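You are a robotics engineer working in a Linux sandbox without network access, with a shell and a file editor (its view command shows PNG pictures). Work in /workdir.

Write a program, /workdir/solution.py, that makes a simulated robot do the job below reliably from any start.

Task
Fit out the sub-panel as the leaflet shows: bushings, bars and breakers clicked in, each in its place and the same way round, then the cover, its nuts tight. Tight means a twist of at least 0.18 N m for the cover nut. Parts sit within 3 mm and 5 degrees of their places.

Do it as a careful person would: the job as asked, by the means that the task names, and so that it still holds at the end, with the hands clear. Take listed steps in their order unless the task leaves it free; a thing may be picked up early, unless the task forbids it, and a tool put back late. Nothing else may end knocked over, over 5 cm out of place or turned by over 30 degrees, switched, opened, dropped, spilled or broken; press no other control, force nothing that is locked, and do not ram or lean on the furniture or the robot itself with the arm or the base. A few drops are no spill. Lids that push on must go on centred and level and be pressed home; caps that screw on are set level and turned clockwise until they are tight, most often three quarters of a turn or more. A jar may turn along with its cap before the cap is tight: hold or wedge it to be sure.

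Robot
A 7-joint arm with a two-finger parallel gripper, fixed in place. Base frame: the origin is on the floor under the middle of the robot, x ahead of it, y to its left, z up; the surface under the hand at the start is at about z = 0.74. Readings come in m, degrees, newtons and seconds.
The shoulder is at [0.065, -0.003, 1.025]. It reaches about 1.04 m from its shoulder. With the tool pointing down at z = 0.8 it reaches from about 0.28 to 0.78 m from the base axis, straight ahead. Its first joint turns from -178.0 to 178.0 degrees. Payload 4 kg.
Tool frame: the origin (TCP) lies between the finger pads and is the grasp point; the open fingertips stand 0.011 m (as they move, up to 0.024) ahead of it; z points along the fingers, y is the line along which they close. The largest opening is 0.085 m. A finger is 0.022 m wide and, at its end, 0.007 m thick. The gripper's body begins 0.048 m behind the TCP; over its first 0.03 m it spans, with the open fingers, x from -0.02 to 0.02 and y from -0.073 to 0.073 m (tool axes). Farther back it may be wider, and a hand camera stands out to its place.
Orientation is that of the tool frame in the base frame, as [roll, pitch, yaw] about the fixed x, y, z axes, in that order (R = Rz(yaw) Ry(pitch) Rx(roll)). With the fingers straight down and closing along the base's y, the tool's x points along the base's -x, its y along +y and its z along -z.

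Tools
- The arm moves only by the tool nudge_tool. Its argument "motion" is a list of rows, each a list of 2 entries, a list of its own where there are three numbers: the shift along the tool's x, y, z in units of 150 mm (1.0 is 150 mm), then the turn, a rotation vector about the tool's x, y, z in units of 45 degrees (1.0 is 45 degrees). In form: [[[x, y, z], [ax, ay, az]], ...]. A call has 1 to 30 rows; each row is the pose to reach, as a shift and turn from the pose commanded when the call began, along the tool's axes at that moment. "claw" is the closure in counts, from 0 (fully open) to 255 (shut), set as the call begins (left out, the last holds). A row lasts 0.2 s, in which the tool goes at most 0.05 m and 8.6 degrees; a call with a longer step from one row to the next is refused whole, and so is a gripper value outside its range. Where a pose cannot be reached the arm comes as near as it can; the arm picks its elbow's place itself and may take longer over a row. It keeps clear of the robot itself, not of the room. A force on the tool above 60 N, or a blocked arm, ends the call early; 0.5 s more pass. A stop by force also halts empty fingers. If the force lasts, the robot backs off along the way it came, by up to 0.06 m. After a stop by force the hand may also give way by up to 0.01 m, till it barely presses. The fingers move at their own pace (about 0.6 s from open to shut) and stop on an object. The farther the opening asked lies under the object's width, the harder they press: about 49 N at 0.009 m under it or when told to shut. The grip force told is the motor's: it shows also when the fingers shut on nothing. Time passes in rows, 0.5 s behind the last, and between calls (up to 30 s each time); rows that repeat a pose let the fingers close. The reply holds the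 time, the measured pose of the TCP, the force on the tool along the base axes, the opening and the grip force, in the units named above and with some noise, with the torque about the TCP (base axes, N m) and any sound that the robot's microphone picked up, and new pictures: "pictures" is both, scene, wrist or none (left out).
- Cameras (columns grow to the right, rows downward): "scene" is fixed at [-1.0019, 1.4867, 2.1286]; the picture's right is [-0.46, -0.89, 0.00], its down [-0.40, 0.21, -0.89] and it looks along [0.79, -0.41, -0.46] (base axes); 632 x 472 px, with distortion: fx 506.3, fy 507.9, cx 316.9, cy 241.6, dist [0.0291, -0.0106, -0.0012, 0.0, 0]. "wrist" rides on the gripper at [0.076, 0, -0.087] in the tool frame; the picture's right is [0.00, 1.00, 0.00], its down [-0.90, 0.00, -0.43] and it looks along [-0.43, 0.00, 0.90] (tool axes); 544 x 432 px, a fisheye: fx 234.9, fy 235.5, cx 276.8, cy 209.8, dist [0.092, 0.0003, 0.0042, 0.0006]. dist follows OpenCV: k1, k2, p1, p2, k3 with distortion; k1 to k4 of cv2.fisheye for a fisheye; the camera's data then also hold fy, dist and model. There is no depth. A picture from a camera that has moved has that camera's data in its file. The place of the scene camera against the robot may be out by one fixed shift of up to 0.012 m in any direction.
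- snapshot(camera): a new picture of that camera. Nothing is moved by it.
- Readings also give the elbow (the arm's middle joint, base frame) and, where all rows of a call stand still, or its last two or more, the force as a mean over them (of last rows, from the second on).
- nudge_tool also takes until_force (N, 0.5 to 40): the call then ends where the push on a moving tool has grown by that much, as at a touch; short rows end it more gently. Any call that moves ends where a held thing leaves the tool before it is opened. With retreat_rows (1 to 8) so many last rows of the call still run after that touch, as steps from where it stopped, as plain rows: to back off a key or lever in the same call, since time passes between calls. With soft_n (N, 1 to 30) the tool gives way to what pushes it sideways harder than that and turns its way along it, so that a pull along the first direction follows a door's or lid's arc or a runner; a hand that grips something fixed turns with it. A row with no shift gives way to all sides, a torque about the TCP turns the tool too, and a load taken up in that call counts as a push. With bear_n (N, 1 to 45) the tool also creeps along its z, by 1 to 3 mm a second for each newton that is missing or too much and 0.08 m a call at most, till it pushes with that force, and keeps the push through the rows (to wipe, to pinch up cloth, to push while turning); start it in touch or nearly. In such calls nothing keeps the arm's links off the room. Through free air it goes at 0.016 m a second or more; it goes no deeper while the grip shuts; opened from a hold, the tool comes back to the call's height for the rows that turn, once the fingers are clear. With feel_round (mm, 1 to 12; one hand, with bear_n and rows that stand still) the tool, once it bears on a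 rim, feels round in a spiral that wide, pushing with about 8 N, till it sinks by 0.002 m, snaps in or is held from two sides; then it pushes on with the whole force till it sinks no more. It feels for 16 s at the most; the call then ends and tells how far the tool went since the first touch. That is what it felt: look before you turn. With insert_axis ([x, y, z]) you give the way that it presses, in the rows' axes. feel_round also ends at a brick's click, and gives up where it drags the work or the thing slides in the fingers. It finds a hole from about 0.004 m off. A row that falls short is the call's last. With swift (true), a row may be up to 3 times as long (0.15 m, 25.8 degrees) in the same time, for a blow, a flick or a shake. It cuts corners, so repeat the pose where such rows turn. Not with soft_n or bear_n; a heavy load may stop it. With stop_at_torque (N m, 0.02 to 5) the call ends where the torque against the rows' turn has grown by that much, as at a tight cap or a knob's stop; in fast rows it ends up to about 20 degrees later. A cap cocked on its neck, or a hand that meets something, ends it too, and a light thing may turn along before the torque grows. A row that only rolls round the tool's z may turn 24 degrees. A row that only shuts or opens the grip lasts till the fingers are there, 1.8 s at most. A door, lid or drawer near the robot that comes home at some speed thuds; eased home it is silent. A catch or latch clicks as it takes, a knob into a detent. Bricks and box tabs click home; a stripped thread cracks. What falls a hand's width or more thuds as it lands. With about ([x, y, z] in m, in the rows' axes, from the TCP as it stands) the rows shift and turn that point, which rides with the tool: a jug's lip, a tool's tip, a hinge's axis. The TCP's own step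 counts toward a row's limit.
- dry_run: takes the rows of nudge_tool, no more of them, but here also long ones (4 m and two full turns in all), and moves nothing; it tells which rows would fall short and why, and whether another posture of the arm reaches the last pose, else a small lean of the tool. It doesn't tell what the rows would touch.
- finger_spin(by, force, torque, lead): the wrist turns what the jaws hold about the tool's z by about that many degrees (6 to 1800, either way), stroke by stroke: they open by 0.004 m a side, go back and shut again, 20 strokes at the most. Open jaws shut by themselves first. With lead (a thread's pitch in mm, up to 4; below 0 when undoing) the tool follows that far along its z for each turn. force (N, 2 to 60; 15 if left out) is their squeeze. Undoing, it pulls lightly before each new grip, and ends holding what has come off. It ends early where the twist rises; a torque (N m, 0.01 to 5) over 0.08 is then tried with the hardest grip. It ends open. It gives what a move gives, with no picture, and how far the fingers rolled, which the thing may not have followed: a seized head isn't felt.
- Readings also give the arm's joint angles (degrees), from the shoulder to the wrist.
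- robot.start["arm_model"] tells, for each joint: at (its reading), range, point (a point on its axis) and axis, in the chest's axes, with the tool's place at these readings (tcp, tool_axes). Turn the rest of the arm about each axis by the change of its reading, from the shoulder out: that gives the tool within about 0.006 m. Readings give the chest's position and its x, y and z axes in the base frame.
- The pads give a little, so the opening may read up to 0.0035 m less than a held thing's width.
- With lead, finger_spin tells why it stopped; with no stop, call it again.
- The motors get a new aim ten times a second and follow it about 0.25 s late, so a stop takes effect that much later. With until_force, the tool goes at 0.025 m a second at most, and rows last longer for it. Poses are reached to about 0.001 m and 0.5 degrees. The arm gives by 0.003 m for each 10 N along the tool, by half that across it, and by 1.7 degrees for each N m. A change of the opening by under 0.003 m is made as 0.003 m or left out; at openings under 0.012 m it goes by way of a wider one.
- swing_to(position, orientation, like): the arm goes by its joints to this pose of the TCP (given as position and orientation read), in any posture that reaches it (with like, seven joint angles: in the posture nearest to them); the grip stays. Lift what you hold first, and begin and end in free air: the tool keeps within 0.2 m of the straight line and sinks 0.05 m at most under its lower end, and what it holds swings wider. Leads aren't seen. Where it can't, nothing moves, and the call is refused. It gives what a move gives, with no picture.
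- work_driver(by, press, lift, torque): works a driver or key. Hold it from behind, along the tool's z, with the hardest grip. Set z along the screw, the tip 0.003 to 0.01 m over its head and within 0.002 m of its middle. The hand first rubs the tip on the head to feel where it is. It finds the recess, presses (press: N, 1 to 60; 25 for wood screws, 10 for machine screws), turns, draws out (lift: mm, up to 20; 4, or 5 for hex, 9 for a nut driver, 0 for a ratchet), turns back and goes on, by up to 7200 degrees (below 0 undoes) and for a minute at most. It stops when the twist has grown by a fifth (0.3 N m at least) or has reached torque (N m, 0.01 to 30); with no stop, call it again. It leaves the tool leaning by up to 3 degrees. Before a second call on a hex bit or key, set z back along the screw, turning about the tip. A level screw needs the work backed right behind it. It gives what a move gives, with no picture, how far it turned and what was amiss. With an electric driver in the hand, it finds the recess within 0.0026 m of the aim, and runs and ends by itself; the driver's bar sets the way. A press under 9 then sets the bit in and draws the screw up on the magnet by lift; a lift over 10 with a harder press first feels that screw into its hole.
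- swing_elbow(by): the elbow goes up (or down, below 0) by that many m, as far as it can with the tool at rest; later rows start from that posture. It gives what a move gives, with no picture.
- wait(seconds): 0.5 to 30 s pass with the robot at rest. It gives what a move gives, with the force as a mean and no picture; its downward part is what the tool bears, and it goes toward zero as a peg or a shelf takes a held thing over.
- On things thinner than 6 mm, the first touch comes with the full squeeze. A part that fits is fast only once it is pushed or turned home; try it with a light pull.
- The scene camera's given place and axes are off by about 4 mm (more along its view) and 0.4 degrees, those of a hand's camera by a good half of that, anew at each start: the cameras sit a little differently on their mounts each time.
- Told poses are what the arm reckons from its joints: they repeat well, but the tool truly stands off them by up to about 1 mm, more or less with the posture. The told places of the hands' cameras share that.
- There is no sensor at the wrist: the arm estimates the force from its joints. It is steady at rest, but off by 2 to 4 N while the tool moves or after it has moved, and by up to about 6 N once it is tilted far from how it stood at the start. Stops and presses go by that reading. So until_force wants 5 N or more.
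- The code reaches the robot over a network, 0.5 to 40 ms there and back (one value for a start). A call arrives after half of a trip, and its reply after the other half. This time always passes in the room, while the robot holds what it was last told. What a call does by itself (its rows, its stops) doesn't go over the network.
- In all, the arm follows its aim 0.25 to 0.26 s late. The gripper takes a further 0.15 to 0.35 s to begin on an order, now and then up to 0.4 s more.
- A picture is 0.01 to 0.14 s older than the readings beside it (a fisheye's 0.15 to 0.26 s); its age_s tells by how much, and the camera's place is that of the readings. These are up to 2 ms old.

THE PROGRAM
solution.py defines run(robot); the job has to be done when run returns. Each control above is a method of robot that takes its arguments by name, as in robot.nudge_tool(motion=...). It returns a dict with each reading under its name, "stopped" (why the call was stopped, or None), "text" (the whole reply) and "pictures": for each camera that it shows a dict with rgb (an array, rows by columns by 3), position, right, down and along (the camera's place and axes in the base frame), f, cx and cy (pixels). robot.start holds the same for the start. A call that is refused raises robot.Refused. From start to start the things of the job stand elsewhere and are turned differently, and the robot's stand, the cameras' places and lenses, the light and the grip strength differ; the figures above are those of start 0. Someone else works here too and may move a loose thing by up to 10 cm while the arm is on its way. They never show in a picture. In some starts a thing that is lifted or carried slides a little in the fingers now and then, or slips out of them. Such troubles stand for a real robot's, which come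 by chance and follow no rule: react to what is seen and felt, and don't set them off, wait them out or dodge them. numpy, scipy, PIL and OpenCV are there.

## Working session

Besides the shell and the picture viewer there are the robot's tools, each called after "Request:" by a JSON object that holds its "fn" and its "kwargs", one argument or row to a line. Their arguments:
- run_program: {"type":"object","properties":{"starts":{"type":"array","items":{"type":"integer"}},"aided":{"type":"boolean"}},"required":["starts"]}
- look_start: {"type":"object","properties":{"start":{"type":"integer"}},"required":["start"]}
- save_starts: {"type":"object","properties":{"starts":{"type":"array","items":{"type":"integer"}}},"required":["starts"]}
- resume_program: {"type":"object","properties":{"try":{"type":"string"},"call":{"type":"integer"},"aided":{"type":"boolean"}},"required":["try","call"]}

Start 0 reads:
t: 0.0
position: [0.2775, 0.3963, 0.9924]
orientation: [-179.9, 0.0, 180.0]
force: [0.0, 0.0, 0.0]
torque: [0.0, 0.0, 0.0]
width: 0.0852
grasp_force: 0.0
joint angles: [61.2, 22.2, 0.2, 88.8, -0.1, 69.1, 119.0]
elbow: [0.1409, 0.1368, 1.4141]
chest position: [-0.0, 0.0001, 1.0249]
chest axes: [[1.0, 0.0002, 0.0], [-0.0002, 1.0, 0.0], [0.0, 0.0, 1.0]]
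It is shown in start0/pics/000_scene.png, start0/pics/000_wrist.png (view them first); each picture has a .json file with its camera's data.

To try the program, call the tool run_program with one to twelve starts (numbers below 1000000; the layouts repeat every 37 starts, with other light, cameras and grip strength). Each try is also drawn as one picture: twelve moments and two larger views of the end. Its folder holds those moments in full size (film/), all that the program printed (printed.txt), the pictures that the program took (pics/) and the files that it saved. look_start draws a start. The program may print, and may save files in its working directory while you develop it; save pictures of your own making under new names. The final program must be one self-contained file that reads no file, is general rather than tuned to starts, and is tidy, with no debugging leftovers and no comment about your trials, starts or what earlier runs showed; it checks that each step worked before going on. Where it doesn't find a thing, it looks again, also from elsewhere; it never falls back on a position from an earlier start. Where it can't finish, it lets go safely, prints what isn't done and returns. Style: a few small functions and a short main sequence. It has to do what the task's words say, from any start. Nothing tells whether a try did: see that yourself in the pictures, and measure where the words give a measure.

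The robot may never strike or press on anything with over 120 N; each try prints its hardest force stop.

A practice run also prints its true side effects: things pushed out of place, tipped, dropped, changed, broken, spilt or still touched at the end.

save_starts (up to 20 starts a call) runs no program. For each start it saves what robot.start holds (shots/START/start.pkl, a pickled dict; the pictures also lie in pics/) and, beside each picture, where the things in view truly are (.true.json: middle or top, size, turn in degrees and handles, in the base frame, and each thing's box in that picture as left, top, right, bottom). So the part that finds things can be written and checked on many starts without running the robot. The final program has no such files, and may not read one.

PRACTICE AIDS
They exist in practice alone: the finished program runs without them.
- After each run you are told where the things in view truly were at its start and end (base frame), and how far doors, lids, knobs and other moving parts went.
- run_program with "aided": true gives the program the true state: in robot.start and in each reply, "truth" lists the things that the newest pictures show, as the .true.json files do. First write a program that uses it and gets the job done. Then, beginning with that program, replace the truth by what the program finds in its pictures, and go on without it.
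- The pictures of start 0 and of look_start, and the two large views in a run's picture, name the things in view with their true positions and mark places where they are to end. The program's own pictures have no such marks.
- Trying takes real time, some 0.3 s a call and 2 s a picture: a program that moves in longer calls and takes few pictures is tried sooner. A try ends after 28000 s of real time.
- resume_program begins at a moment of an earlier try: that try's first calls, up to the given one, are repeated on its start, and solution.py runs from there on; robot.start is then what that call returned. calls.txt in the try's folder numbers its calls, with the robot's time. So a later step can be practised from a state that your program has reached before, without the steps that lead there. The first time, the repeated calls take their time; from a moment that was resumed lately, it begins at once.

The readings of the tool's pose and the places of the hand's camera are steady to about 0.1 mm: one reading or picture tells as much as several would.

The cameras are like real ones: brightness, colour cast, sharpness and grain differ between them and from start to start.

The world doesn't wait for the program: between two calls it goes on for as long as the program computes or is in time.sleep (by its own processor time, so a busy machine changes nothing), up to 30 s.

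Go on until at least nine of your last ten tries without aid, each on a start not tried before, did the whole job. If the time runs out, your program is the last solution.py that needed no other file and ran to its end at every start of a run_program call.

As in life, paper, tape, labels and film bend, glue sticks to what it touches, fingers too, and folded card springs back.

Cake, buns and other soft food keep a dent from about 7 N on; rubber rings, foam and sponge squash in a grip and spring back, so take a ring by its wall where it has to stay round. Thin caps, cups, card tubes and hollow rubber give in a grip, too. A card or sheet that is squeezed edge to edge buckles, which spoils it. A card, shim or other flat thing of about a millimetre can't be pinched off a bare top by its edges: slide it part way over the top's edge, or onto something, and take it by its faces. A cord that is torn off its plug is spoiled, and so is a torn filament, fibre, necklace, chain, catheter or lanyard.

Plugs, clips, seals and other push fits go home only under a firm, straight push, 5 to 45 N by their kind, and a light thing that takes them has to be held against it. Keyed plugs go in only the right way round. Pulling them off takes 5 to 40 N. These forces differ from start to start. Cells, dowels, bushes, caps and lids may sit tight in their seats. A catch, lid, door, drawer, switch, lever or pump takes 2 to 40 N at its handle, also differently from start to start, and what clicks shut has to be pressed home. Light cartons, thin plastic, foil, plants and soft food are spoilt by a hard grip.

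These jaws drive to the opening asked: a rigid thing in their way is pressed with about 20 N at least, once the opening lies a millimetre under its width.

```bash
cd /workdir; ls -laR . | head -50; cat start0/pics/*.json; nproc; free -g; python3 -V; pip list 2>/dev/null
```

```text
.:
total 16
drwxr-xr-x  4 agent agent 4096 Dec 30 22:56 .
drwxr-xr-x 22 root  root  4096 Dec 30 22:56 ..
drwxr-xr-x  2 agent agent 4096 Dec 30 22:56 pics
drwxr-xr-x  3 agent agent 4096 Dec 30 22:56 start0

./pics:
total 8
drwxr-xr-x 2 agent agent 4096 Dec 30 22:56 .
drwxr-xr-x 4 agent agent 4096 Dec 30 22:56 ..

./start0:
total 12
drwxr-xr-x 3 agent agent 4096 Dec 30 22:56 .
drwxr-xr-x 4 agent agent 4096 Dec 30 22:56 ..
drwxr-xr-x 2 agent agent 4096 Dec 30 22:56 pics

./start0/pics:
total 784
drwxr-xr-x 2 agent agent   4096 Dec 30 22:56 .
drwxr-xr-x 3 agent agent   4096 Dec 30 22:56 ..
-rw-r--r-- 1 agent agent    272 Jan  1  1970 000_scene.json
-rw-r--r-- 1 agent agent 430389 Jan  1  1970 000_scene.png
-rw-r--r-- 1 agent agent    269 Jan  1  1970 000_wrist.json
-rw-r--r-- 1 agent agent 350778 Jan  1  1970 000_wrist.png
{"position": [-1.0019, 1.4867, 2.1286], "right": [-0.4609, -0.8875, 0.0], "down": [-0.4043, 0.21, -0.8902], "along": [0.79, -0.4103, -0.4556], "f": 506.3, "cx": 316.9, "cy": 241.6, "fy": 507.9, "dist": [0.0291, -0.0106, -0.0012, 0.0, 0], "model": "radial", "age_s": 0.029}{"position": [0.2016, 0.3959, 1.0789], "right": [0.0016, 1.0, -0.0021], "down": [0.903, -0.0005, 0.4295], "along": [0.4295, -0.0026, -0.903], "f": 234.9, "cx": 276.8, "cy": 209.8, "fy": 235.5, "dist": [0.092, 0.0003, 0.0042, 0.0006], "model": "fisheye", "age_s": 0.174}2
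               total        used        free      shared  buff/cache   available
Mem:               3           0           3           0           0           3
Swap:              0           0           0
Python 3.13.15
```

View /workdir/start0/pics/000_scene.png

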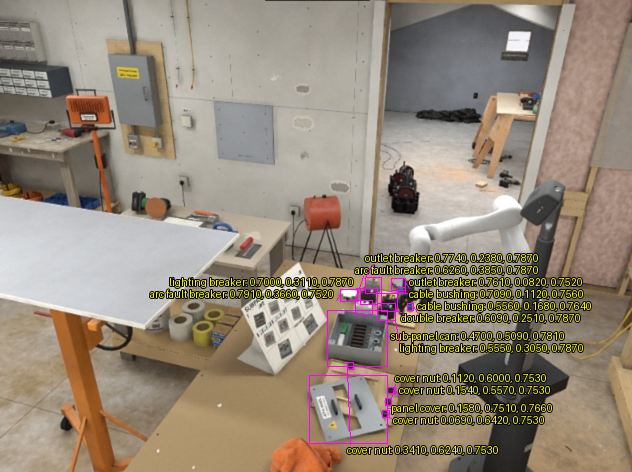

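View /workdir/start0/pics/000_wrist.png

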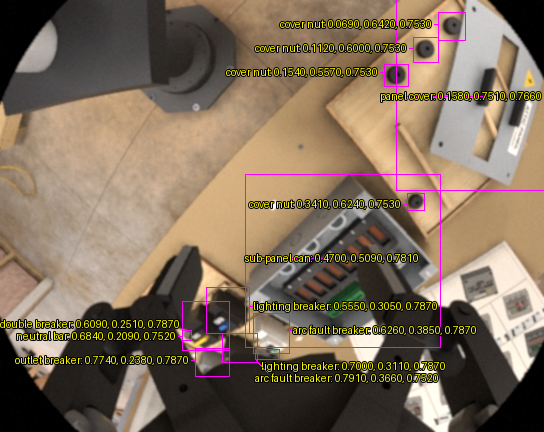

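Request:
{"fn": "save_starts", "kwargs": {
  "starts": [0,1,2,3,4,5,6,7,8,9,10,11]
}}

```text
shots/0: start.pkl, pics/000_scene.true.json, pics/000_wrist.true.json
shots/1: start.pkl, pics/000_scene.true.json, pics/000_wrist.true.json
shots/2: start.pkl, pics/000_scene.true.json, pics/000_wrist.true.json
shots/3: start.pkl, pics/000_scene.true.json, pics/000_wrist.true.json
shots/4: start.pkl, pics/000_scene.true.json, pics/000_wrist.true.json
shots/5: start.pkl, pics/000_scene.true.json, pics/000_wrist.true.json
shots/6: start.pkl, pics/000_scene.true.json, pics/000_wrist.true.json
shots/7: start.pkl, pics/000_scene.true.json, pics/000_wrist.true.json
shots/8: start.pkl, pics/000_scene.true.json, pics/000_wrist.true.json
shots/9: start.pkl, pics/000_scene.true.json, pics/000_wrist.true.json
shots/10: start.pkl, pics/000_scene.true.json, pics/000_wrist.true.json
shots/11: start.pkl, pics/000_scene.true.json, pics/000_wrist.true.json
```

```bash
cd /workdir; ls -R shots | head -30; cat shots/0/pics/*.true.json; python3 -c "
import pickle
d=pickle.load(open('shots/0/start.pkl','rb'))
for k,v in d.items():
    if k!='pictures': print(k,':',v)
for k,v in d['pictures'].items(): print(k,{a:b for a,b in v.items() if a!='rgb'})
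"; python3 -c "
import cv2,scipy,numpy,PIL; print(cv2.__version__,scipy.__version__,numpy.__version__,PIL.__version__)"; python3 -c "import torch"; python3 -c "import matplotlib"; python3 -c "import sklearn"; which gcc g++ cc
```

```text
shots:
0
1
10
11
2
3
4
5
6
7
8
9

shots/0:
pics
start.pkl

shots/0/pics:
000_scene.json
000_scene.png
000_scene.true.json
000_wrist.json
000_wrist.png
000_wrist.true.json

shots/1:
pics
start.pkl

{"time_s": 0.0, "things": [{"name": "sub-panel can", "centre": [0.47, 0.509, 0.781], "size": [0.25, 0.22, 0.083], "yaw": -40.0, "tilt": 0, "foot_top_z": [0.74, 0.823], "box": [327, 310, 387, 366]}, {"name": "panel cover", "centre": [0.158, 0.751, 0.766], "size": [0.25, 0.22, 0.022], "yaw": -13.0, "tilt": 5, "foot_top_z": [0.74, 0.793], "box": [309, 375, 387, 443]}, {"name": "double breaker", "centre": [0.609, 0.251, 0.787], "size": [0.05, 0.075, 0.08], "yaw": -45.0, "tilt": 0, "foot_top_z": [0.747, 0.827], "box": [381, 293, 397, 311]}, {"name": "lighting breaker", "centre": [0.7, 0.311, 0.787], "size": [0.024, 0.075, 0.08], "yaw": -45.0, "tilt": 0, "foot_top_z": [0.747, 0.827], "box": [360, 288, 377, 304]}, {"name": "cover nut", "centre": [0.069, 0.642, 0.753], "size": [0.026, 0.026, 0.015], "yaw": -45.0, "tilt": 0, "foot_top_z": [0.746, 0.761], "box": [382, 410, 389, 417]}, {"name": "arc fault breaker", "centre": [0.626, 0.385, 0.787], "size": [0.024, 0.075, 0.08], "yaw": -45.0, "tilt": 0, "foot_top_z": [0.747, 0.827], "box": [355, 300, 372, 314]}, {"name": "outlet breaker", "centre": [0.774, 0.238, 0.787], "size": [0.024, 0.075, 0.08], "yaw": -45.0, "tilt": 0, "foot_top_z": [0.747, 0.827], "box": [365, 277, 381, 293]}, {"name": "lighting breaker", "centre": [0.555, 0.305, 0.787], "size": [0.024, 0.075, 0.08], "yaw": -45.0, "tilt": 0, "foot_top_z":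 [0.747, 0.827], "box": [377, 303, 395, 320]}, {"name": "outlet breaker", "centre": [0.761, 0.082, 0.752], "size": [0.024, 0.075, 0.08], "yaw": -132.0, "tilt": 90, "foot_top_z": [0.74, 0.764], "box": [391, 278, 405, 290]}, {"name": "arc fault breaker", "centre": [0.791, 0.366, 0.752], "size": [0.024, 0.075, 0.08], "yaw": -48.0, "tilt": 90, "foot_top_z": [0.74, 0.764], "box": [340, 289, 357, 301]}, {"name": "neutral bar", "centre": [0.684, 0.209, 0.752], "size": [0.075, 0.012, 0.02], "yaw": -71.0, "tilt": 90, "foot_top_z": [0.746, 0.758]}, {"name": "cable bushing", "centre": [0.709, 0.112, 0.756], "size": [0.029, 0.028, 0.034], "yaw": -68.0, "tilt": 69, "foot_top_z": [0.737, 0.775], "box": [397, 287, 405, 293]}, {"name": "cable bushing", "centre": [0.556, 0.168, 0.764], "size": [0.029, 0.028, 0.034], "yaw": -45.0, "tilt": 0, "foot_top_z": [0.747, 0.781], "box": [407, 303, 413, 310]}, {"name": "cover nut", "centre": [0.154, 0.557, 0.753], "size": [0.026, 0.026, 0.015], "yaw": -45.0, "tilt": 0, "foot_top_z": [0.746, 0.761], "box": [387, 387, 395, 393]}, {"name": "cover nut", "centre": [0.112, 0.6, 0.753], "size": [0.026, 0.026, 0.015], "yaw": -45.0, "tilt": 0, "foot_top_z": [0.746, 0.761], "box": [385, 398, 391, 405]}, {"name": "cover nut", "centre": [0.341, 0.624, 0.753], "size": [0.026, 0.026, 0.015], "yaw": 165.0, "tilt": 0, "foot_top_z": [0.746, 0.761], "box": [347, 362, 353, 369]}]}{"time_s": 0.0, "things": [{"name": "sub-panel can", "centre": [0.47, 0.509, 0.781], "size": [0.25, 0.22, 0.083], "yaw": -40.0, "tilt": 0, "foot_top_z": [0.74, 0.823], "box": [245, 174, 440, 347]}, {"name": "panel cover", "centre": [0.158, 0.751, 0.766], "size": [0.25, 0.22, 0.022], "yaw": -13.0, "tilt": 5, "foot_top_z": [0.74, 0.793], "box": [396, -26, 568, 190]}, {"name": "double breaker",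 "centre": [0.609, 0.251, 0.787], "size": [0.05, 0.075, 0.08], "yaw": -45.0, "tilt": 0, "foot_top_z": [0.747, 0.827], "box": [182, 301, 229, 350]}, {"name": "lighting breaker", "centre": [0.7, 0.311, 0.787], "size": [0.024, 0.075, 0.08], "yaw": -45.0, "tilt": 0, "foot_top_z": [0.747, 0.827], "box": [222, 333, 257, 362]}, {"name": "cover nut", "centre": [0.069, 0.642, 0.753], "size": [0.026, 0.026, 0.015], "yaw": -45.0, "tilt": 0, "foot_top_z": [0.746, 0.761], "box": [438, 12, 465, 40]}, {"name": "arc fault breaker", "centre": [0.626, 0.385, 0.787], "size": [0.024, 0.075, 0.08], "yaw": -45.0, "tilt": 0, "foot_top_z": [0.747, 0.827], "box": [253, 313, 289, 353]}, {"name": "outlet breaker", "centre": [0.774, 0.238, 0.787], "size": [0.024, 0.075, 0.08], "yaw": -45.0, "tilt": 0, "foot_top_z": [0.747, 0.827], "box": [195, 348, 229, 376]}, {"name": "lighting breaker", "centre": [0.555, 0.305, 0.787], "size": [0.024, 0.075, 0.08], "yaw": -45.0, "tilt": 0, "foot_top_z": [0.747, 0.827], "box": [206, 287, 249, 333]}, {"name": "outlet breaker", "centre": [0.761, 0.082, 0.752], "size": [0.024, 0.075, 0.08], "yaw": -132.0, "tilt": 90, "foot_top_z": [0.74, 0.764]}, {"name": "arc fault breaker", "centre": [0.791, 0.366, 0.752], "size": [0.024, 0.075, 0.08], "yaw": -48.0, "tilt": 90, "foot_top_z": [0.74, 0.764], "box": [255, 349, 279, 359]}, {"name": "neutral bar", "centre": [0.684, 0.209, 0.752], "size": [0.075, 0.012, 0.02], "yaw": -71.0, "tilt": 90, "foot_top_z": [0.746, 0.758], "box": [182, 330, 191, 340]}, {"name": "cable bushing", "centre": [0.709, 0.112, 0.756], "size": [0.029, 0.028, 0.034], "yaw": -68.0, "tilt": 69, "foot_top_z": [0.737, 0.775]}, {"name": "cable bushing", "centre": [0.556, 0.168, 0.764], "size": [0.029, 0.028, 0.034], "yaw": -45.0, "tilt": 0, "foot_top_z": [0.747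, 0.781]}, {"name": "cover nut", "centre": [0.154, 0.557, 0.753], "size": [0.026, 0.026, 0.015], "yaw": -45.0, "tilt": 0, "foot_top_z": [0.746, 0.761], "box": [384, 64, 408, 86]}, {"name": "cover nut", "centre": [0.112, 0.6, 0.753], "size": [0.026, 0.026, 0.015], "yaw": -45.0, "tilt": 0, "foot_top_z": [0.746, 0.761], "box": [413, 37, 438, 62]}, {"name": "cover nut", "centre": [0.341, 0.624, 0.753], "size": [0.026, 0.026, 0.015], "yaw": 165.0, "tilt": 0, "foot_top_z": [0.746, 0.761], "box": [407, 193, 424, 210]}]}stopped : None
text : t: 0.0
position: [0.2775, 0.3963, 0.9924]
orientation: [-179.9, 0.0, 180.0]
force: [0.0, 0.0, 0.0]
torque: [0.0, 0.0, 0.0]
width: 0.0852
grasp_force: 0.0
joint angles: [61.2, 22.2, 0.2, 88.8, -0.1, 69.1, 119.0]
elbow: [0.1409, 0.1368, 1.4141]
chest position: [-0.0, 0.0001, 1.0249]
chest axes: [[1.0, 0.0002, 0.0], [-0.0002, 1.0, 0.0], [0.0, 0.0, 1.0]]
t : 0.0
position : [0.2775, 0.3963, 0.9924]
orientation : [-179.9, 0.0, 180.0]
force : [0.0, 0.0, 0.0]
torque : [0.0, 0.0, 0.0]
width : 0.0852
grasp_force : 0.0
joint angles : [61.2, 22.2, 0.2, 88.8, -0.1, 69.1, 119.0]
elbow : [0.1409, 0.1368, 1.4141]
chest position : [-0.0, 0.0001, 1.0249]
chest axes : [[1.0, 0.0002, 0.0], [-0.0002, 1.0, 0.0], [0.0, 0.0, 1.0]]
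arm_model : {'at': [61.19, 22.16, 0.2, 88.8, -0.06, 69.1, 118.97], 'range': [[-175.0, 175.0], [-126.0, 126.0], [-175.0, 175.0], [2.0, 145.0], [-175.0, 175.0], [-117.0, 117.0], [-175.0, 175.0]], 'point': [[0.06, 0.0, -0.1284], [0.0647, -0.0026, 0.0], [0.1085, 0.0639, 0.1948], [0.1412, 0.1365, 0.3897], [0.23, 0.3098, 0.3151], [0.2779, 0.3964, 0.2772], [0.2777, 0.3963, 0.1098]], 'axis': [[0.0, 0.0, 1.0], [-0.8763, 0.4818, 0.0], [-0.1817, -0.3305, -0.9261], [-0.8747, 0.4847, -0.0013], [-0.453, -0.8166, 0.3576], [-0.8745, 0.485, -0.0004], [0.0001, 0.001, 1.0]], 'slides': [False, False, False, False, False, False, False], 'tcp': [0.2777, 0.3962, -0.0323], 'tool_axes': [[-1.0, 0.0008, 0.0001], [0.0008, 1.0, -0.001], [-0.0001, -0.001, -1.0]]}
scene {'position': array([-1.0019,  1.4867,  2.1286]), 'right': array([-0.4609, -0.8875,  0.    ]), 'down': array([-0.4043,  0.21  , -0.8902]), 'along': array([ 0.79  , -0.4103, -0.4556]), 'f': 506.3, 'cx': 316.9, 'cy': 241.6, 'fy': 507.9, 'dist': array([ 0.0291, -0.0106, -0.0012,  0.    ,  0.    ]), 'model': 'radial', 'age_s': 0.029}
wrist {'position': array([0.2016, 0.3959, 1.0789]), 'right': array([ 0.0016,  1.    , -0.0021]), 'down': array([ 9.030e-01, -5.000e-04,  4.295e-01]), 'along': array([ 0.4295, -0.0026, -0.903 ]), 'f': 234.9, 'cx': 276.8, 'cy': 209.8, 'fy': 235.5, 'dist': array([0.092 , 0.0003, 0.0042, 0.0006]), 'model': 'fisheye', 'age_s': 0.174}
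4.12.0 1.16.1 2.3.5 12.3.0Traceback (most recent call last):
  File "<string>", line 1, in <module>
    import torch
ModuleNotFoundError: No module named 'torch'
Traceback (most recent call last):
  File "<string>", line 1, in <module>
    import matplotlib
ModuleNotFoundError: No module named 'matplotlib'
Traceback (most recent call last):
  File "<string>", line 1, in <module>
    import sklearn
ModuleNotFoundError: No module named 'sklearn'
which: no gcc in (/usr/local/sbin:/usr/local/bin:/usr/sbin:/usr/bin:/sbin:/bin)
which: no g++ in (/usr/local/sbin:/usr/local/bin:/usr/sbin:/usr/bin:/sbin:/bin)
which: no cc in (/usr/local/sbin:/usr/local/bin:/usr/sbin:/usr/bin:/sbin:/bin)
```

```bash
cd /workdir; mkdir -p tmp dev; python3 -c "
import pickle,cv2,numpy as np
ims=[];ims2=[]
for s in range(12):
    d=pickle.load(open(f'shots/{s}/start.pkl','rb'))
    print(s,d['position'],d['orientation'],d['joint angles'],d['chest position'],d['pictures']['scene']['position'],d['pictures']['scene']['rgb'].shape,d['pictures']['wrist']['rgb'].shape,d['pictures']['wrist']['f'])
    ims.append(cv2.resize(d['pictures']['scene']['rgb'][:,:,::-1],(632,472)));ims2.append(cv2.resize(d['pictures']['wrist']['rgb'][:,:,::-1],(544,432)))
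for n,I in (('s',ims),('w',ims2)):
  for h in range(2):
    J=I[h*6:h*6+6]
    cv2.imwrite(f'tmp/m_{n}{h}.png',np.vstack([np.hstack(J[:3]),np.hstack(J[3:])]))
"
```

```text
0 [0.2775, 0.3963, 0.9924] [-179.9, 0.0, 180.0] [61.2, 22.2, 0.2, 88.8, -0.1, 69.1, 119.0] [-0.0, 0.0001, 1.0249] [-1.0019  1.4867  2.1286] (472, 632, 3) (432, 544, 3) 234.9
1 [0.4562, -0.0578, 1.0645] [180.0, 0.0, 179.9] [118.9, -43.9, 79.9, 90.2, 43.4, 96.9, 143.5] [0.0, 0.0, 1.0245] [ 0.4033 -0.4916  1.2803] (472, 632, 3) (432, 544, 3) 234.9
2 [0.5378, 0.0794, 1.0128] [179.9, 0.0, 180.0] [-21.4, 35.5, -54.9, 78.4, 28.7, 80.6, 147.0] [-0.0001, -0.0, 1.0248] [0.0559 0.4999 1.4381] (472, 632, 3) (432, 544, 3) 234.9
3 [0.4821, 0.2508, 1.0222] [-180.0, 0.0, -180.0] [14.9, 28.5, -25.9, 76.3, 12.3, 77.9, 139.3] [0.0002, 0.0001, 1.0247] [-1.0311  0.9953  2.0461] (472, 632, 3) (432, 544, 3) 234.9
4 [0.4693, 0.2739, 1.0202] [180.0, 0.0, -180.0] [23.8, 27.4, -16.1, 76.5, 7.5, 77.1, 140.2] [0.0, 0.0001, 1.0249] [-1.4474  0.532   2.1178] (472, 632, 3) (432, 544, 3) 234.9
5 [0.1582, 0.4484, 1.0222] [-180.0, 0.1, 180.0] [75.4, 21.9, -3.1, 83.6, 1.3, 74.6, 101.3] [0.0, -0.0, 1.0248] [0.4012 0.4996 1.4368] (472, 632, 3) (432, 544, 3) 234.9
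6 [0.3559, 0.291, 0.9953] [180.0, 0.0, -180.0] [41.1, 17.5, -4.2, 95.4, 1.4, 67.2, 134.3] [0.0, -0.0, 1.0248] [ 0.3977 -0.4928  1.4392] (472, 632, 3) (432, 544, 3) 234.9
7 [0.5227, -0.1482, 0.9942] [180.0, 0.0, -180.0] [7.1, 29.6, 40.5, 82.8, -19.5, 74.7, -145.2] [0.0002, -0.0001, 1.0247] [ 0.3978 -0.6406  1.2809] (472, 632, 3) (432, 544, 3) 234.9
8 [0.4989, 0.053, 1.0663] [180.0, 0.0, 179.9] [-30.5, 29.8, -62.6, 79.3, 26.2, 86.4, 149.5] [0.0, 0.0003, 1.0248] [ 0.2203 -0.6405  1.4408] (472, 632, 3) (432, 544, 3) 234.9
9 [0.3132, 0.401, 1.0116] [180.0, 0.0, -180.0] [56.4, 24.2, -1.7, 82.0, 0.7, 73.8, 121.8] [0.0, -0.0001, 1.0248] [0.3993 0.6474 1.4371] (472, 632, 3) (432, 544, 3) 234.9
10 [0.1931, 0.4418, 1.0357] [180.0, 0.1, 180.0] [73.0, 21.6, -0.1, 81.4, 0.1, 76.9, 106.9] [-0.0, -0.0, 1.0247] [0.3977 0.4992 1.437 ] (472, 632, 3) (432, 544, 3) 234.9
11 [0.3279, 0.3218, 1.0311] [-179.9, 0.1, -179.6] [48.2, 16.3, -2.6, 90.0, 0.9, 73.7, 129.5] [-0.0001, -0.0001, 1.0249] [ 0.4    -0.4925  1.4391] (472, 632, 3) (432, 544, 3) 234.9
```

View /workdir/tmp/m_s0.png

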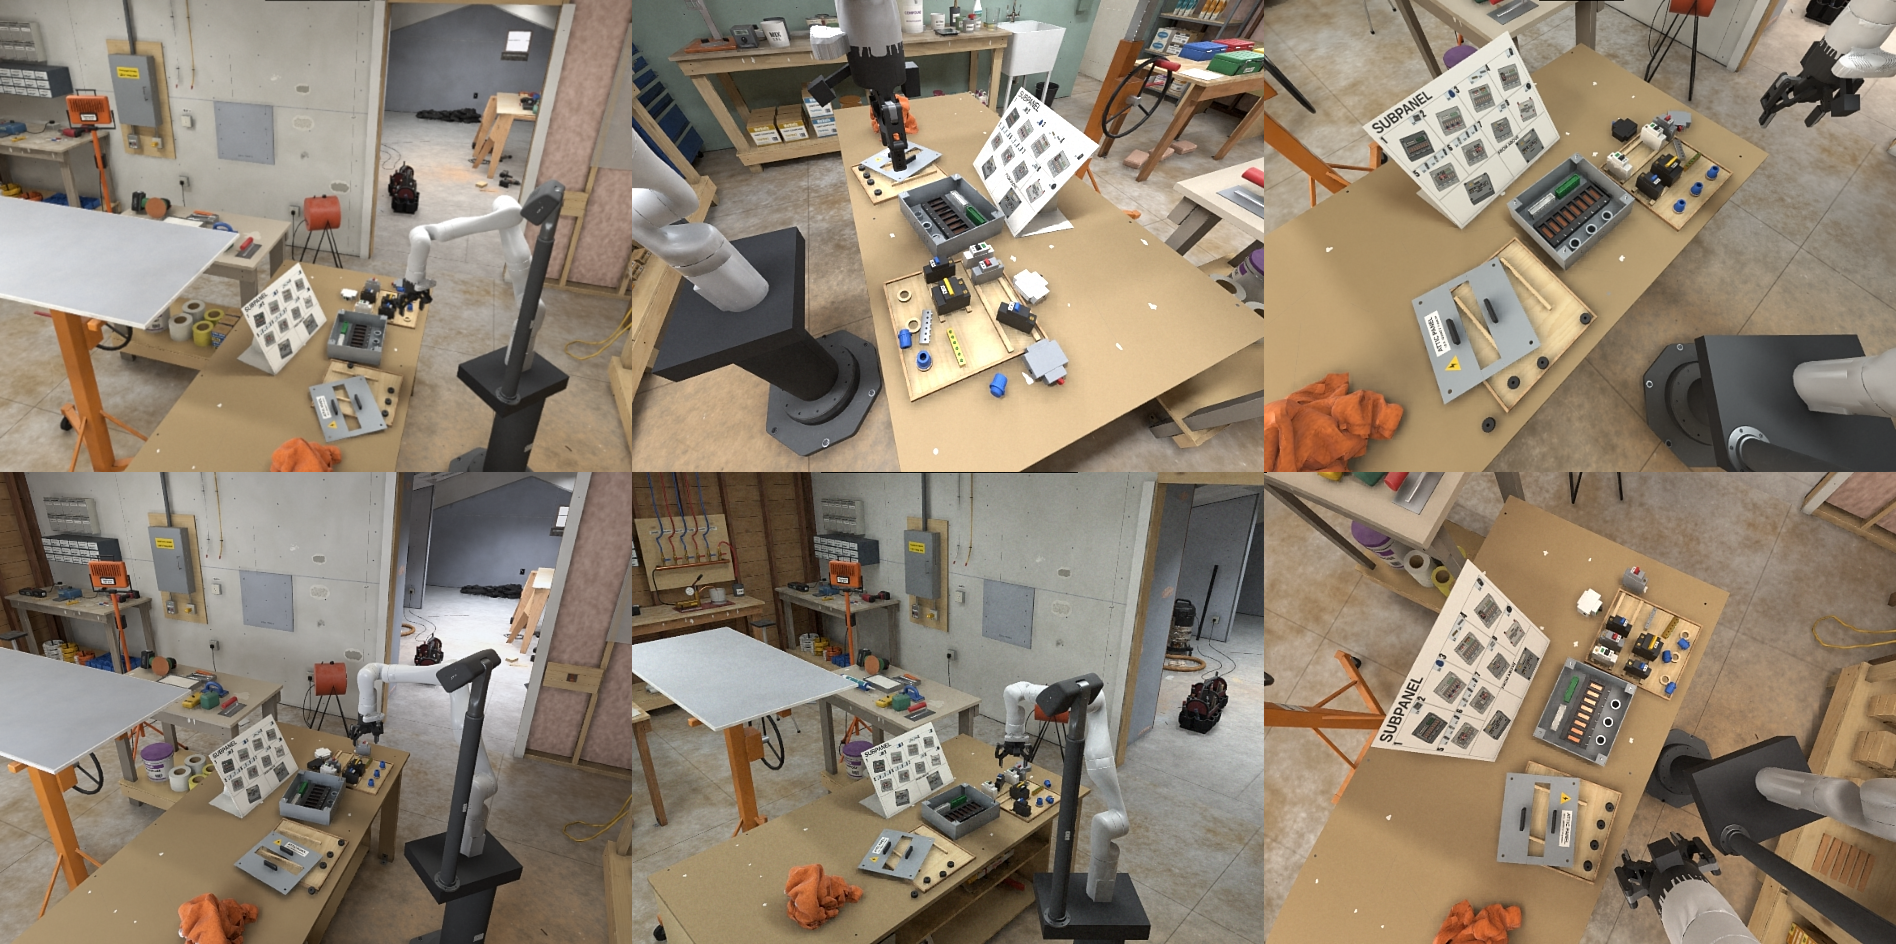

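View /workdir/tmp/m_w0.png

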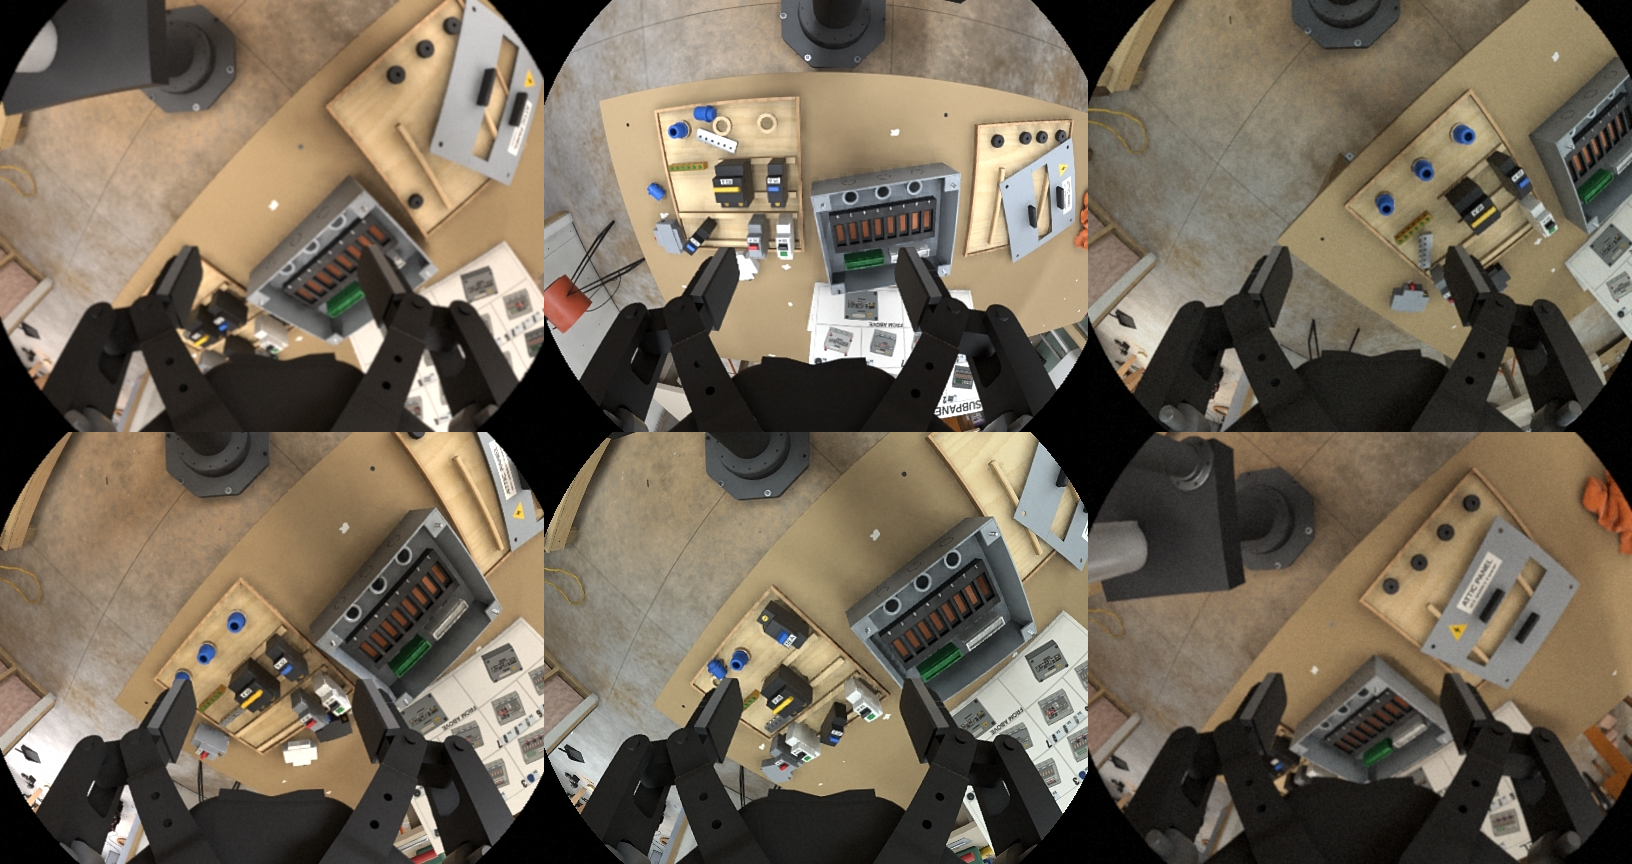

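Request:
{"fn": "look_start", "kwargs": {
  "start": 1
}}

```text
t: 0.0
position: [0.4562, -0.0578, 1.0645]
orientation: [180.0, 0.0, 179.9]
force: [0.0, 0.0, 0.0]
torque: [0.0, 0.0, 0.0]
width: 0.085
grasp_force: 0.1
joint angles: [118.9, -43.9, 79.9, 90.2, 43.4, 96.9, 143.5]
elbow: [0.2082, -0.2461, 1.332]
chest position: [0.0, 0.0, 1.0245]
chest axes: [[1.0, -0.0004, 0.0], [0.0004, 1.0, 0.0], [0.0, 0.0, 1.0]]
pictures: runs/002_start1/pics/000_scene.png, runs/002_start1/pics/000_wrist.png
```

```bash
cd /workdir; cat > dev/truth.py <<'E'
import json,sys
def truth(s):
    out=[]
    for c in ('scene','wrist'):
        for t in json.load(open(f'/workdir/shots/{s}/pics/000_{c}.true.json'))['things']:
            t=dict(t);t.pop('box',None)
            if t not in out: out.append(t)
    return sorted(out,key=lambda t:t['name'])
if __name__=='__main__':
    for s in sys.argv[1:]:
        print('start',s)
        for t in truth(s): print('  ',*[v for k,v in t.items()])
E
python3 dev/truth.py 1 2 5
```

```text
start 1
   arc fault breaker [0.615, -0.121, 0.787] [0.024, 0.075, 0.08] -90.0 0 [0.747, 0.827]
   arc fault breaker [0.71, -0.232, 0.756] [0.024, 0.075, 0.08] 0.0 97 [0.738, 0.774]
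   cable bushing [0.412, -0.305, 0.764] [0.029, 0.028, 0.034] -90.0 0 [0.747, 0.781]
   cable bushing [0.529, -0.394, 0.753] [0.029, 0.028, 0.034] 129.0 97 [0.737, 0.769]
   cable bushing [0.388, -0.251, 0.759] [0.029, 0.028, 0.034] -8.0 97 [0.743, 0.775]
   cover nut [0.395, 0.458, 0.753] [0.026, 0.026, 0.015] -80.0 0 [0.746, 0.761]
   cover nut [0.413, 0.352, 0.753] [0.026, 0.026, 0.015] -135.0 0 [0.746, 0.761]
   double breaker [0.508, -0.203, 0.787] [0.05, 0.075, 0.08] -90.0 0 [0.747, 0.827]
   ground bar [0.48, -0.303, 0.756] [0.075, 0.012, 0.02] -90.0 0 [0.746, 0.766]
   lighting breaker [0.617, -0.299, 0.787] [0.024, 0.075, 0.08] -137.0 0 [0.747, 0.827]
   lighting breaker [0.508, -0.127, 0.787] [0.024, 0.075, 0.08] -90.0 0 [0.747, 0.827]
   neutral bar [0.436, -0.238, 0.752] [0.075, 0.012, 0.02] 67.0 90 [0.746, 0.758]
   outlet breaker [0.634, -0.395, 0.756] [0.024, 0.075, 0.08] -90.0 98 [0.738, 0.774]
   outlet breaker [0.615, -0.173, 0.787] [0.024, 0.075, 0.08] -90.0 0 [0.747, 0.827]
   panel cover [0.557, 0.466, 0.769] [0.25, 0.22, 0.022] 32.0 0 [0.758, 0.78]
   sub-panel can [0.608, 0.07, 0.781] [0.25, 0.22, 0.083] -80.0 0 [0.74, 0.823]
start 2
   arc fault breaker [0.626, 0.385, 0.787] [0.024, 0.075, 0.08] -45.0 0 [0.747, 0.827]
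   arc fault breaker [0.737, 0.275, 0.787] [0.024, 0.075, 0.08] -45.0 0 [0.747, 0.827]
   cable bushing [0.613, 0.111, 0.764] [0.029, 0.028, 0.034] -45.0 0 [0.747, 0.781]
   cable bushing [0.5, 0.224, 0.764] [0.029, 0.028, 0.034] -45.0 0 [0.747, 0.781]
   cable bushing [0.556, 0.168, 0.764] [0.029, 0.028, 0.034] -45.0 0 [0.747, 0.781]
   cover nut [0.069, 0.642, 0.753] [0.026, 0.026, 0.015] -45.0 0 [0.746, 0.761]
   cover nut [-0.006, 0.686, 0.747] [0.026, 0.026, 0.015] -64.0 0 [0.74, 0.755]
   double breaker [0.609, 0.251, 0.787] [0.05, 0.075, 0.08] -45.0 0 [0.747, 0.827]
   ground bar [0.66, 0.161, 0.756] [0.075, 0.012, 0.02] -45.0 0 [0.746, 0.766]
   lighting breaker [0.803, 0.358, 0.752] [0.024, 0.075, 0.08] -134.0 90 [0.74, 0.764]
   lighting breaker [0.555, 0.305, 0.787] [0.024, 0.075, 0.08] -45.0 0 [0.747, 0.827]
   neutral bar [0.711, 0.191, 0.752] [0.075, 0.012, 0.02] 6.0 90 [0.746, 0.758]
   outlet breaker [0.774, 0.238, 0.787] [0.024, 0.075, 0.08] -45.0 0 [0.747, 0.827]
   outlet breaker [0.832, 0.174, 0.752] [0.024, 0.075, 0.08] -9.0 90 [0.74, 0.764]
   panel cover [0.195, 0.745, 0.767] [0.25, 0.22, 0.022] 30.0 2 [0.75, 0.783]
   sub-panel can [0.488, 0.521, 0.781] [0.25, 0.22, 0.083] -47.0 0 [0.74, 0.823]
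start 5
   arc fault breaker [0.591, 0.349, 0.787] [0.024, 0.075, 0.08] -45.0 0 [0.747, 0.827]
   arc fault breaker [0.776, 0.325, 0.752] [0.024, 0.075, 0.08] 37.0 90 [0.74, 0.764]
   cable bushing [0.55, 0.094, 0.759] [0.029, 0.028, 0.034] 109.0 97 [0.743, 0.775]
   cable bushing [0.433, 0.186, 0.76] [0.029, 0.028, 0.034] -140.0 99 [0.743, 0.777]
   cable bushing [0.53, 0.16, 0.759] [0.029, 0.028, 0.034] 73.0 97 [0.743, 0.775]
   cover nut [0.029, 0.606, 0.753] [0.026, 0.026, 0.015] -39.0 0 [0.746, 0.761]
   cover nut [0.122, 0.531, 0.753] [0.026, 0.026, 0.015] -39.0 0 [0.746, 0.761]
   double breaker [0.573, 0.216, 0.787] [0.05, 0.075, 0.08] -45.0 0 [0.747, 0.827]
   ground bar [0.617, 0.111, 0.752] [0.075, 0.012, 0.02] -54.0 90 [0.746, 0.758]
   lighting breaker [0.665, 0.276, 0.787] [0.024, 0.075, 0.08] -45.0 0 [0.747, 0.827]
   lighting breaker [0.52, 0.27, 0.787] [0.024, 0.075, 0.08] -45.0 0 [0.747, 0.827]
   neutral bar [0.663, 0.164, 0.756] [0.075, 0.012, 0.02] -45.0 0 [0.746, 0.766]
   outlet breaker [0.793, 0.173, 0.78] [0.024, 0.075, 0.08] 129.0 0 [0.74, 0.82]
   outlet breaker [0.628, 0.313, 0.787] [0.024, 0.075, 0.08] -45.0 0 [0.747, 0.827]
   panel cover [0.201, 0.697, 0.769] [0.25, 0.22, 0.022] 156.0 0 [0.758, 0.78]
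   sub-panel can [0.451, 0.463, 0.781] [0.25, 0.22, 0.083] -43.0 0 [0.74, 0.823]
```

View /workdir/runs/002_start1/pics/000_scene.png

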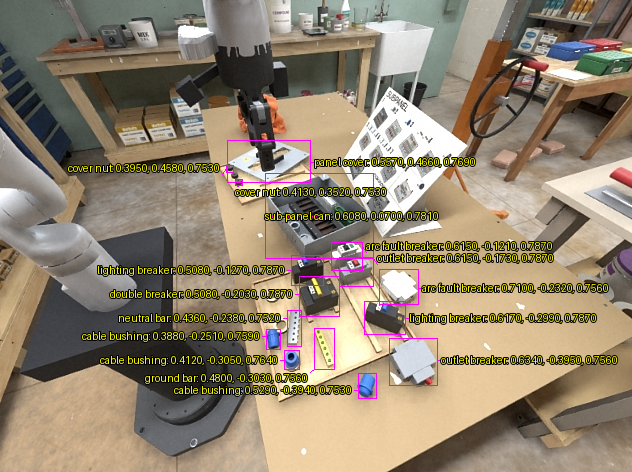

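Request:
{"fn": "save_starts", "kwargs": {
  "starts": [12,13,14,15,16,17,18,19,20,21,22,23,24]
}}

```text
shots/12: start.pkl, pics/000_scene.true.json, pics/000_wrist.true.json
shots/13: start.pkl, pics/000_scene.true.json, pics/000_wrist.true.json
shots/14: start.pkl, pics/000_scene.true.json, pics/000_wrist.true.json
shots/15: start.pkl, pics/000_scene.true.json, pics/000_wrist.true.json
shots/16: start.pkl, pics/000_scene.true.json, pics/000_wrist.true.json
shots/17: start.pkl, pics/000_scene.true.json, pics/000_wrist.true.json
shots/18: start.pkl, pics/000_scene.true.json, pics/000_wrist.true.json
shots/19: start.pkl, pics/000_scene.true.json, pics/000_wrist.true.json
shots/20: start.pkl, pics/000_scene.true.json, pics/000_wrist.true.json
shots/21: start.pkl, pics/000_scene.true.json, pics/000_wrist.true.json
shots/22: start.pkl, pics/000_scene.true.json, pics/000_wrist.true.json
shots/23: start.pkl, pics/000_scene.true.json, pics/000_wrist.true.json
shots/24: start.pkl, pics/000_scene.true.json, pics/000_wrist.true.json
```

```bash
cd /workdir; cat > dev/base.py <<'E'
import numpy as np, cv2, pickle, json
from scipy.spatial.transform import Rotation as Rot
def unit(v):
    v=np.asarray(v,float); return v/np.linalg.norm(v)
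def pose(R,p):
    T=np.eye(4);T[:3,:3]=R;T[:3,3]=p;return T
def rz(d): return Rot.from_euler('z',d,degrees=True).as_matrix()
def ry(d): return Rot.from_euler('y',d,degrees=True).as_matrix()
def rx(d): return Rot.from_euler('x',d,degrees=True).as_matrix()
DOWN=np.diag([-1.,1,-1])
CAMP=np.array([0.076,0,-0.087])
class Arm:
    def __init__(s,robot):
        s.r=robot;s.last=robot.start;s.cmd=s.meas();s.log=[]
    def meas(s):
        return pose(Rot.from_euler('xyz',s.last['orientation'],degrees=True).as_matrix(),s.last['position'])
    def rows(s,T,step=0.045,ang=8):
        D=np.linalg.inv(s.cmd)@T
        rv=Rot.from_matrix(D[:3,:3]).as_rotvec(degrees=True)
        n=int(max(1,np.ceil(np.linalg.norm(D[:3,3])/step),np.ceil(np.linalg.norm(rv)/ang)))
        return [[list(D[:3,3]*k/n/0.15),list(rv*k/n/45)] for k in range(1,n+1)]
    def go(s,T,step=0.045,ang=8,**kw):
        rows=s.rows(T,step,ang)
        while len(rows)>28:
            r=rows[:25]
            s.last=s.r.nudge_tool(motion=r)
            s.cmd=s.cmd@pose(Rot.from_rotvec(np.array(r[-1][1])*45,degrees=True).as_matrix(),np.array(r[-1][0])*.15)
            rows=s.rows(T,step,ang)
        if 'pictures' in kw: rows=rows+[rows[-1]]*2
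        s.last=s.r.nudge_tool(motion=rows,**kw)
        s.cmd=T.copy()
        e=np.linalg.inv(T)@s.meas()
        if s.last['stopped'] or np.linalg.norm(e[:3,3])>0.003:
            print('short',s.last['text']);s.cmd=s.meas()
        return s.last
def cam_pose(eye,target,downhint):
    """tool pose with the wrist camera at eye looking at target, picture-down toward downhint"""
    a=unit(np.array(target)-eye);d=unit(downhint-a*(a@downhint));r=np.cross(d,a)
    Rc=np.array([r,d,a]).T
    Rt=np.array([[0,1,0],unit([-0.903,0,-0.4295]),unit([-0.4295,0,0.903])]).T
    R=Rc@Rt.T
    return pose(R,eye-R@CAMP)
E
cat > dev/ex1.py <<'E'
def run(robot):
    print(robot.start['truth'])
    a=Arm(robot)
    X=np.array([1.,0,0]);Z=np.array([0,0,1.])
    for eye,tg in [((0.50,0.08,1.15),(0.85,0.10,0.90)),((0.60,0.09,1.12),(0.85,0.11,0.92)),((0.66,0.10,1.08),(0.85,0.11,0.95)),
                   ((0.55,0.07,1.10),(0.61,0.07,0.78)),((0.53,0.07,1.00),(0.61,0.07,0.78)),((0.45,-0.25,1.05),(0.53,-0.25,0.78)),((0.42,-0.2,0.98),(0.5,-0.2,0.78)),((0.47,0.42,1.05),(0.52,0.42,0.78))]:
        r=a.go(cam_pose(np.array(eye),tg,X+Z*0.5),pictures='wrist')
        print(r['text'])
    print(r.keys()); print(r['truth'])
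    print(robot.dry_run(motion=[[[0,0,0],[0,0,3]],[[-4,0,0],[0,0,3]]]))
E
cat dev/base.py dev/ex1.py > solution.py
```

```text
(no output)
```

Request:
{"fn": "run_program", "kwargs": {
  "starts": [1],
  "aided": true
}}

```text
start 1: the program ran to its end; ended at 16 s after 9 calls; force stops 0; side effects: none; picture: runs/004_start1/film.png
truly, at the start (base frame, m): sub-panel can middle [0.608, 0.07, 0.781], turned -80.0 degrees; panel cover middle [0.557, 0.466, 0.769], turned 32.0 degrees; double breaker middle [0.508, -0.203, 0.787], turned -90.0 degrees; lighting breaker middle [0.617, -0.299, 0.787], turned -137.0 degrees; cover nut middle [0.395, 0.458, 0.753], turned -80.0 degrees; arc fault breaker middle [0.615, -0.121, 0.787], turned -90.0 degrees; outlet breaker middle [0.634, -0.395, 0.756], turned -90.0 degrees; lighting breaker middle [0.508, -0.127, 0.787], turned -90.0 degrees; cable bushing middle [0.412, -0.305, 0.764], turned -90.0 degrees; outlet breaker middle [0.615, -0.173, 0.787], turned -90.0 degrees; arc fault breaker middle [0.71, -0.232, 0.756], turned 0.0 degrees; ground bar middle [0.48, -0.303, 0.756], turned -90.0 degrees; neutral bar middle [0.436, -0.238, 0.752], turned 67.0 degrees; cable bushing middle [0.529, -0.394, 0.753], turned 129.0 degrees; cable bushing middle [0.388, -0.251, 0.759], turned -8.0 degrees; cover nut middle [0.413, 0.352, 0.753], turned -135.0 degrees
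truly, at the end (base frame, m): sub-panel can middle [0.608, 0.07, 0.781], turned -80.0 degrees; panel cover middle [0.557, 0.466, 0.769], turned 32.0 degrees; double breaker middle [0.508, -0.203, 0.787], turned -90.0 degrees; lighting breaker middle [0.617, -0.299, 0.787], turned -137.0 degrees; cover nut middle [0.395, 0.458, 0.753], turned -80.0 degrees; arc fault breaker middle [0.615, -0.121, 0.787], turned -90.0 degrees; outlet breaker middle [0.634, -0.395, 0.756], turned -90.0 degrees; lighting breaker middle [0.508, -0.127, 0.787], turned -90.0 degrees; cable bushing middle [0.412, -0.305, 0.764], turned -90.0 degrees; outlet breaker middle [0.615, -0.173, 0.787], turned -90.0 degrees; arc fault breaker middle [0.71, -0.232, 0.756], turned 0.0 degrees; ground bar middle [0.48, -0.303, 0.756], turned -90.0 degrees; neutral bar middle [0.436, -0.238, 0.752], turned 67.0 degrees; cable bushing middle [0.529, -0.394, 0.753], turned 129.0 degrees; cable bushing middle [0.388, -0.251, 0.759], turned -8.0 degrees; cover nut middle [0.413, 0.352, 0.753], turned -135.0 degrees
 2 (row 2: joint 1 at its end (1 is at the shoulder); short by 0.595 m and 0.0 degrees; no clear posture reaches the last pose from here)', 'truth': [{'name': 'sub-panel can', 'centre': [0.608, 0.07, 0.781], 'size': [0.25, 0.22, 0.083], 'yaw': -80.0, 'tilt': 0, 'foot_top_z': [0.74, 0.823]}, {'name': 'panel cover', 'centre': [0.557, 0.466, 0.769], 'size': [0.25, 0.22, 0.022], 'yaw': 32.0, 'tilt': 0, 'foot_top_z': [0.758, 0.78]}, {'name': 'double breaker', 'centre': [0.508, -0.203, 0.787], 'size': [0.05, 0.075, 0.08], 'yaw': -90.0, 'tilt': 0, 'foot_top_z': [0.747, 0.827]}, {'name': 'lighting breaker', 'centre': [0.617, -0.299, 0.787], 'size': [0.024, 0.075, 0.08], 'yaw': -137.0, 'tilt': 0, 'foot_top_z':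 [0.747, 0.827]}, {'name': 'cover nut', 'centre': [0.395, 0.458, 0.753], 'size': [0.026, 0.026, 0.015], 'yaw': -80.0, 'tilt': 0, 'foot_top_z': [0.746, 0.761]}, {'name': 'arc fault breaker', 'centre': [0.615, -0.121, 0.787], 'size': [0.024, 0.075, 0.08], 'yaw': -90.0, 'tilt': 0, 'foot_top_z': [0.747, 0.827]}, {'name': 'outlet breaker', 'centre': [0.634, -0.395, 0.756], 'size': [0.024, 0.075, 0.08], 'yaw': -90.0, 'tilt': 98, 'foot_top_z': [0.738, 0.774]}, {'name': 'lighting breaker', 'centre': [0.508, -0.127, 0.787], 'size': [0.024, 0.075, 0.08], 'yaw': -90.0, 'tilt': 0, 'foot_top_z': [0.747, 0.827]}, {'name': 'cable bushing', 'centre': [0.412, -0.305, 0.764], 'size': [0.029, 0.028, 0.034], 'yaw': -90.0, 'tilt': 0, 'foot_top_z': [0.747, 0.781]}, {'name': 'outlet breaker', 'centre': [0.615, -0.173, 0.787], 'size': [0.024, 0.075, 0.08], 'yaw': -90.0, 'tilt': 0, 'foot_top_z': [0.747, 0.827]}, {'name': 'arc fault breaker', 'centre': [0.71, -0.232, 0.756], 'size': [0.024, 0.075, 0.08], 'yaw': 0.0, 'tilt': 97, 'foot_top_z': [0.738, 0.774]}, {'name': 'ground bar', 'centre': [0.48, -0.303, 0.756], 'size': [0.075, 0.012, 0.02], 'yaw': -90.0, 'tilt': 0, 'foot_top_z': [0.746, 0.766]}, {'name': 'neutral bar', 'centre': [0.436, -0.238, 0.752], 'size': [0.075, 0.012, 0.02], 'yaw': 67.0, 'tilt': 90, 'foot_top_z': [0.746, 0.758]}, {'name': 'cable bushing', 'centre': [0.529, -0.394, 0.753], 'size': [0.029, 0.028, 0.034], 'yaw': 129.0, 'tilt': 97, 'foot_top_z': [0.737, 0.769]}, {'name': 'cable bushing', 'centre': [0.388, -0.251, 0.759], 'size': [0.029, 0.028, 0.034], 'yaw': -8.0, 'tilt': 97, 'foot_top_z': [0.743, 0.775]}, {'name': 'cover nut', 'centre': [0.413, 0.352, 0.753], 'size': [0.026, 0.026, 0.015], 'yaw': -135.0, 'tilt': 0, 'foot_top_z': [0.746, 0.761]}], 'pictures': {}}
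```

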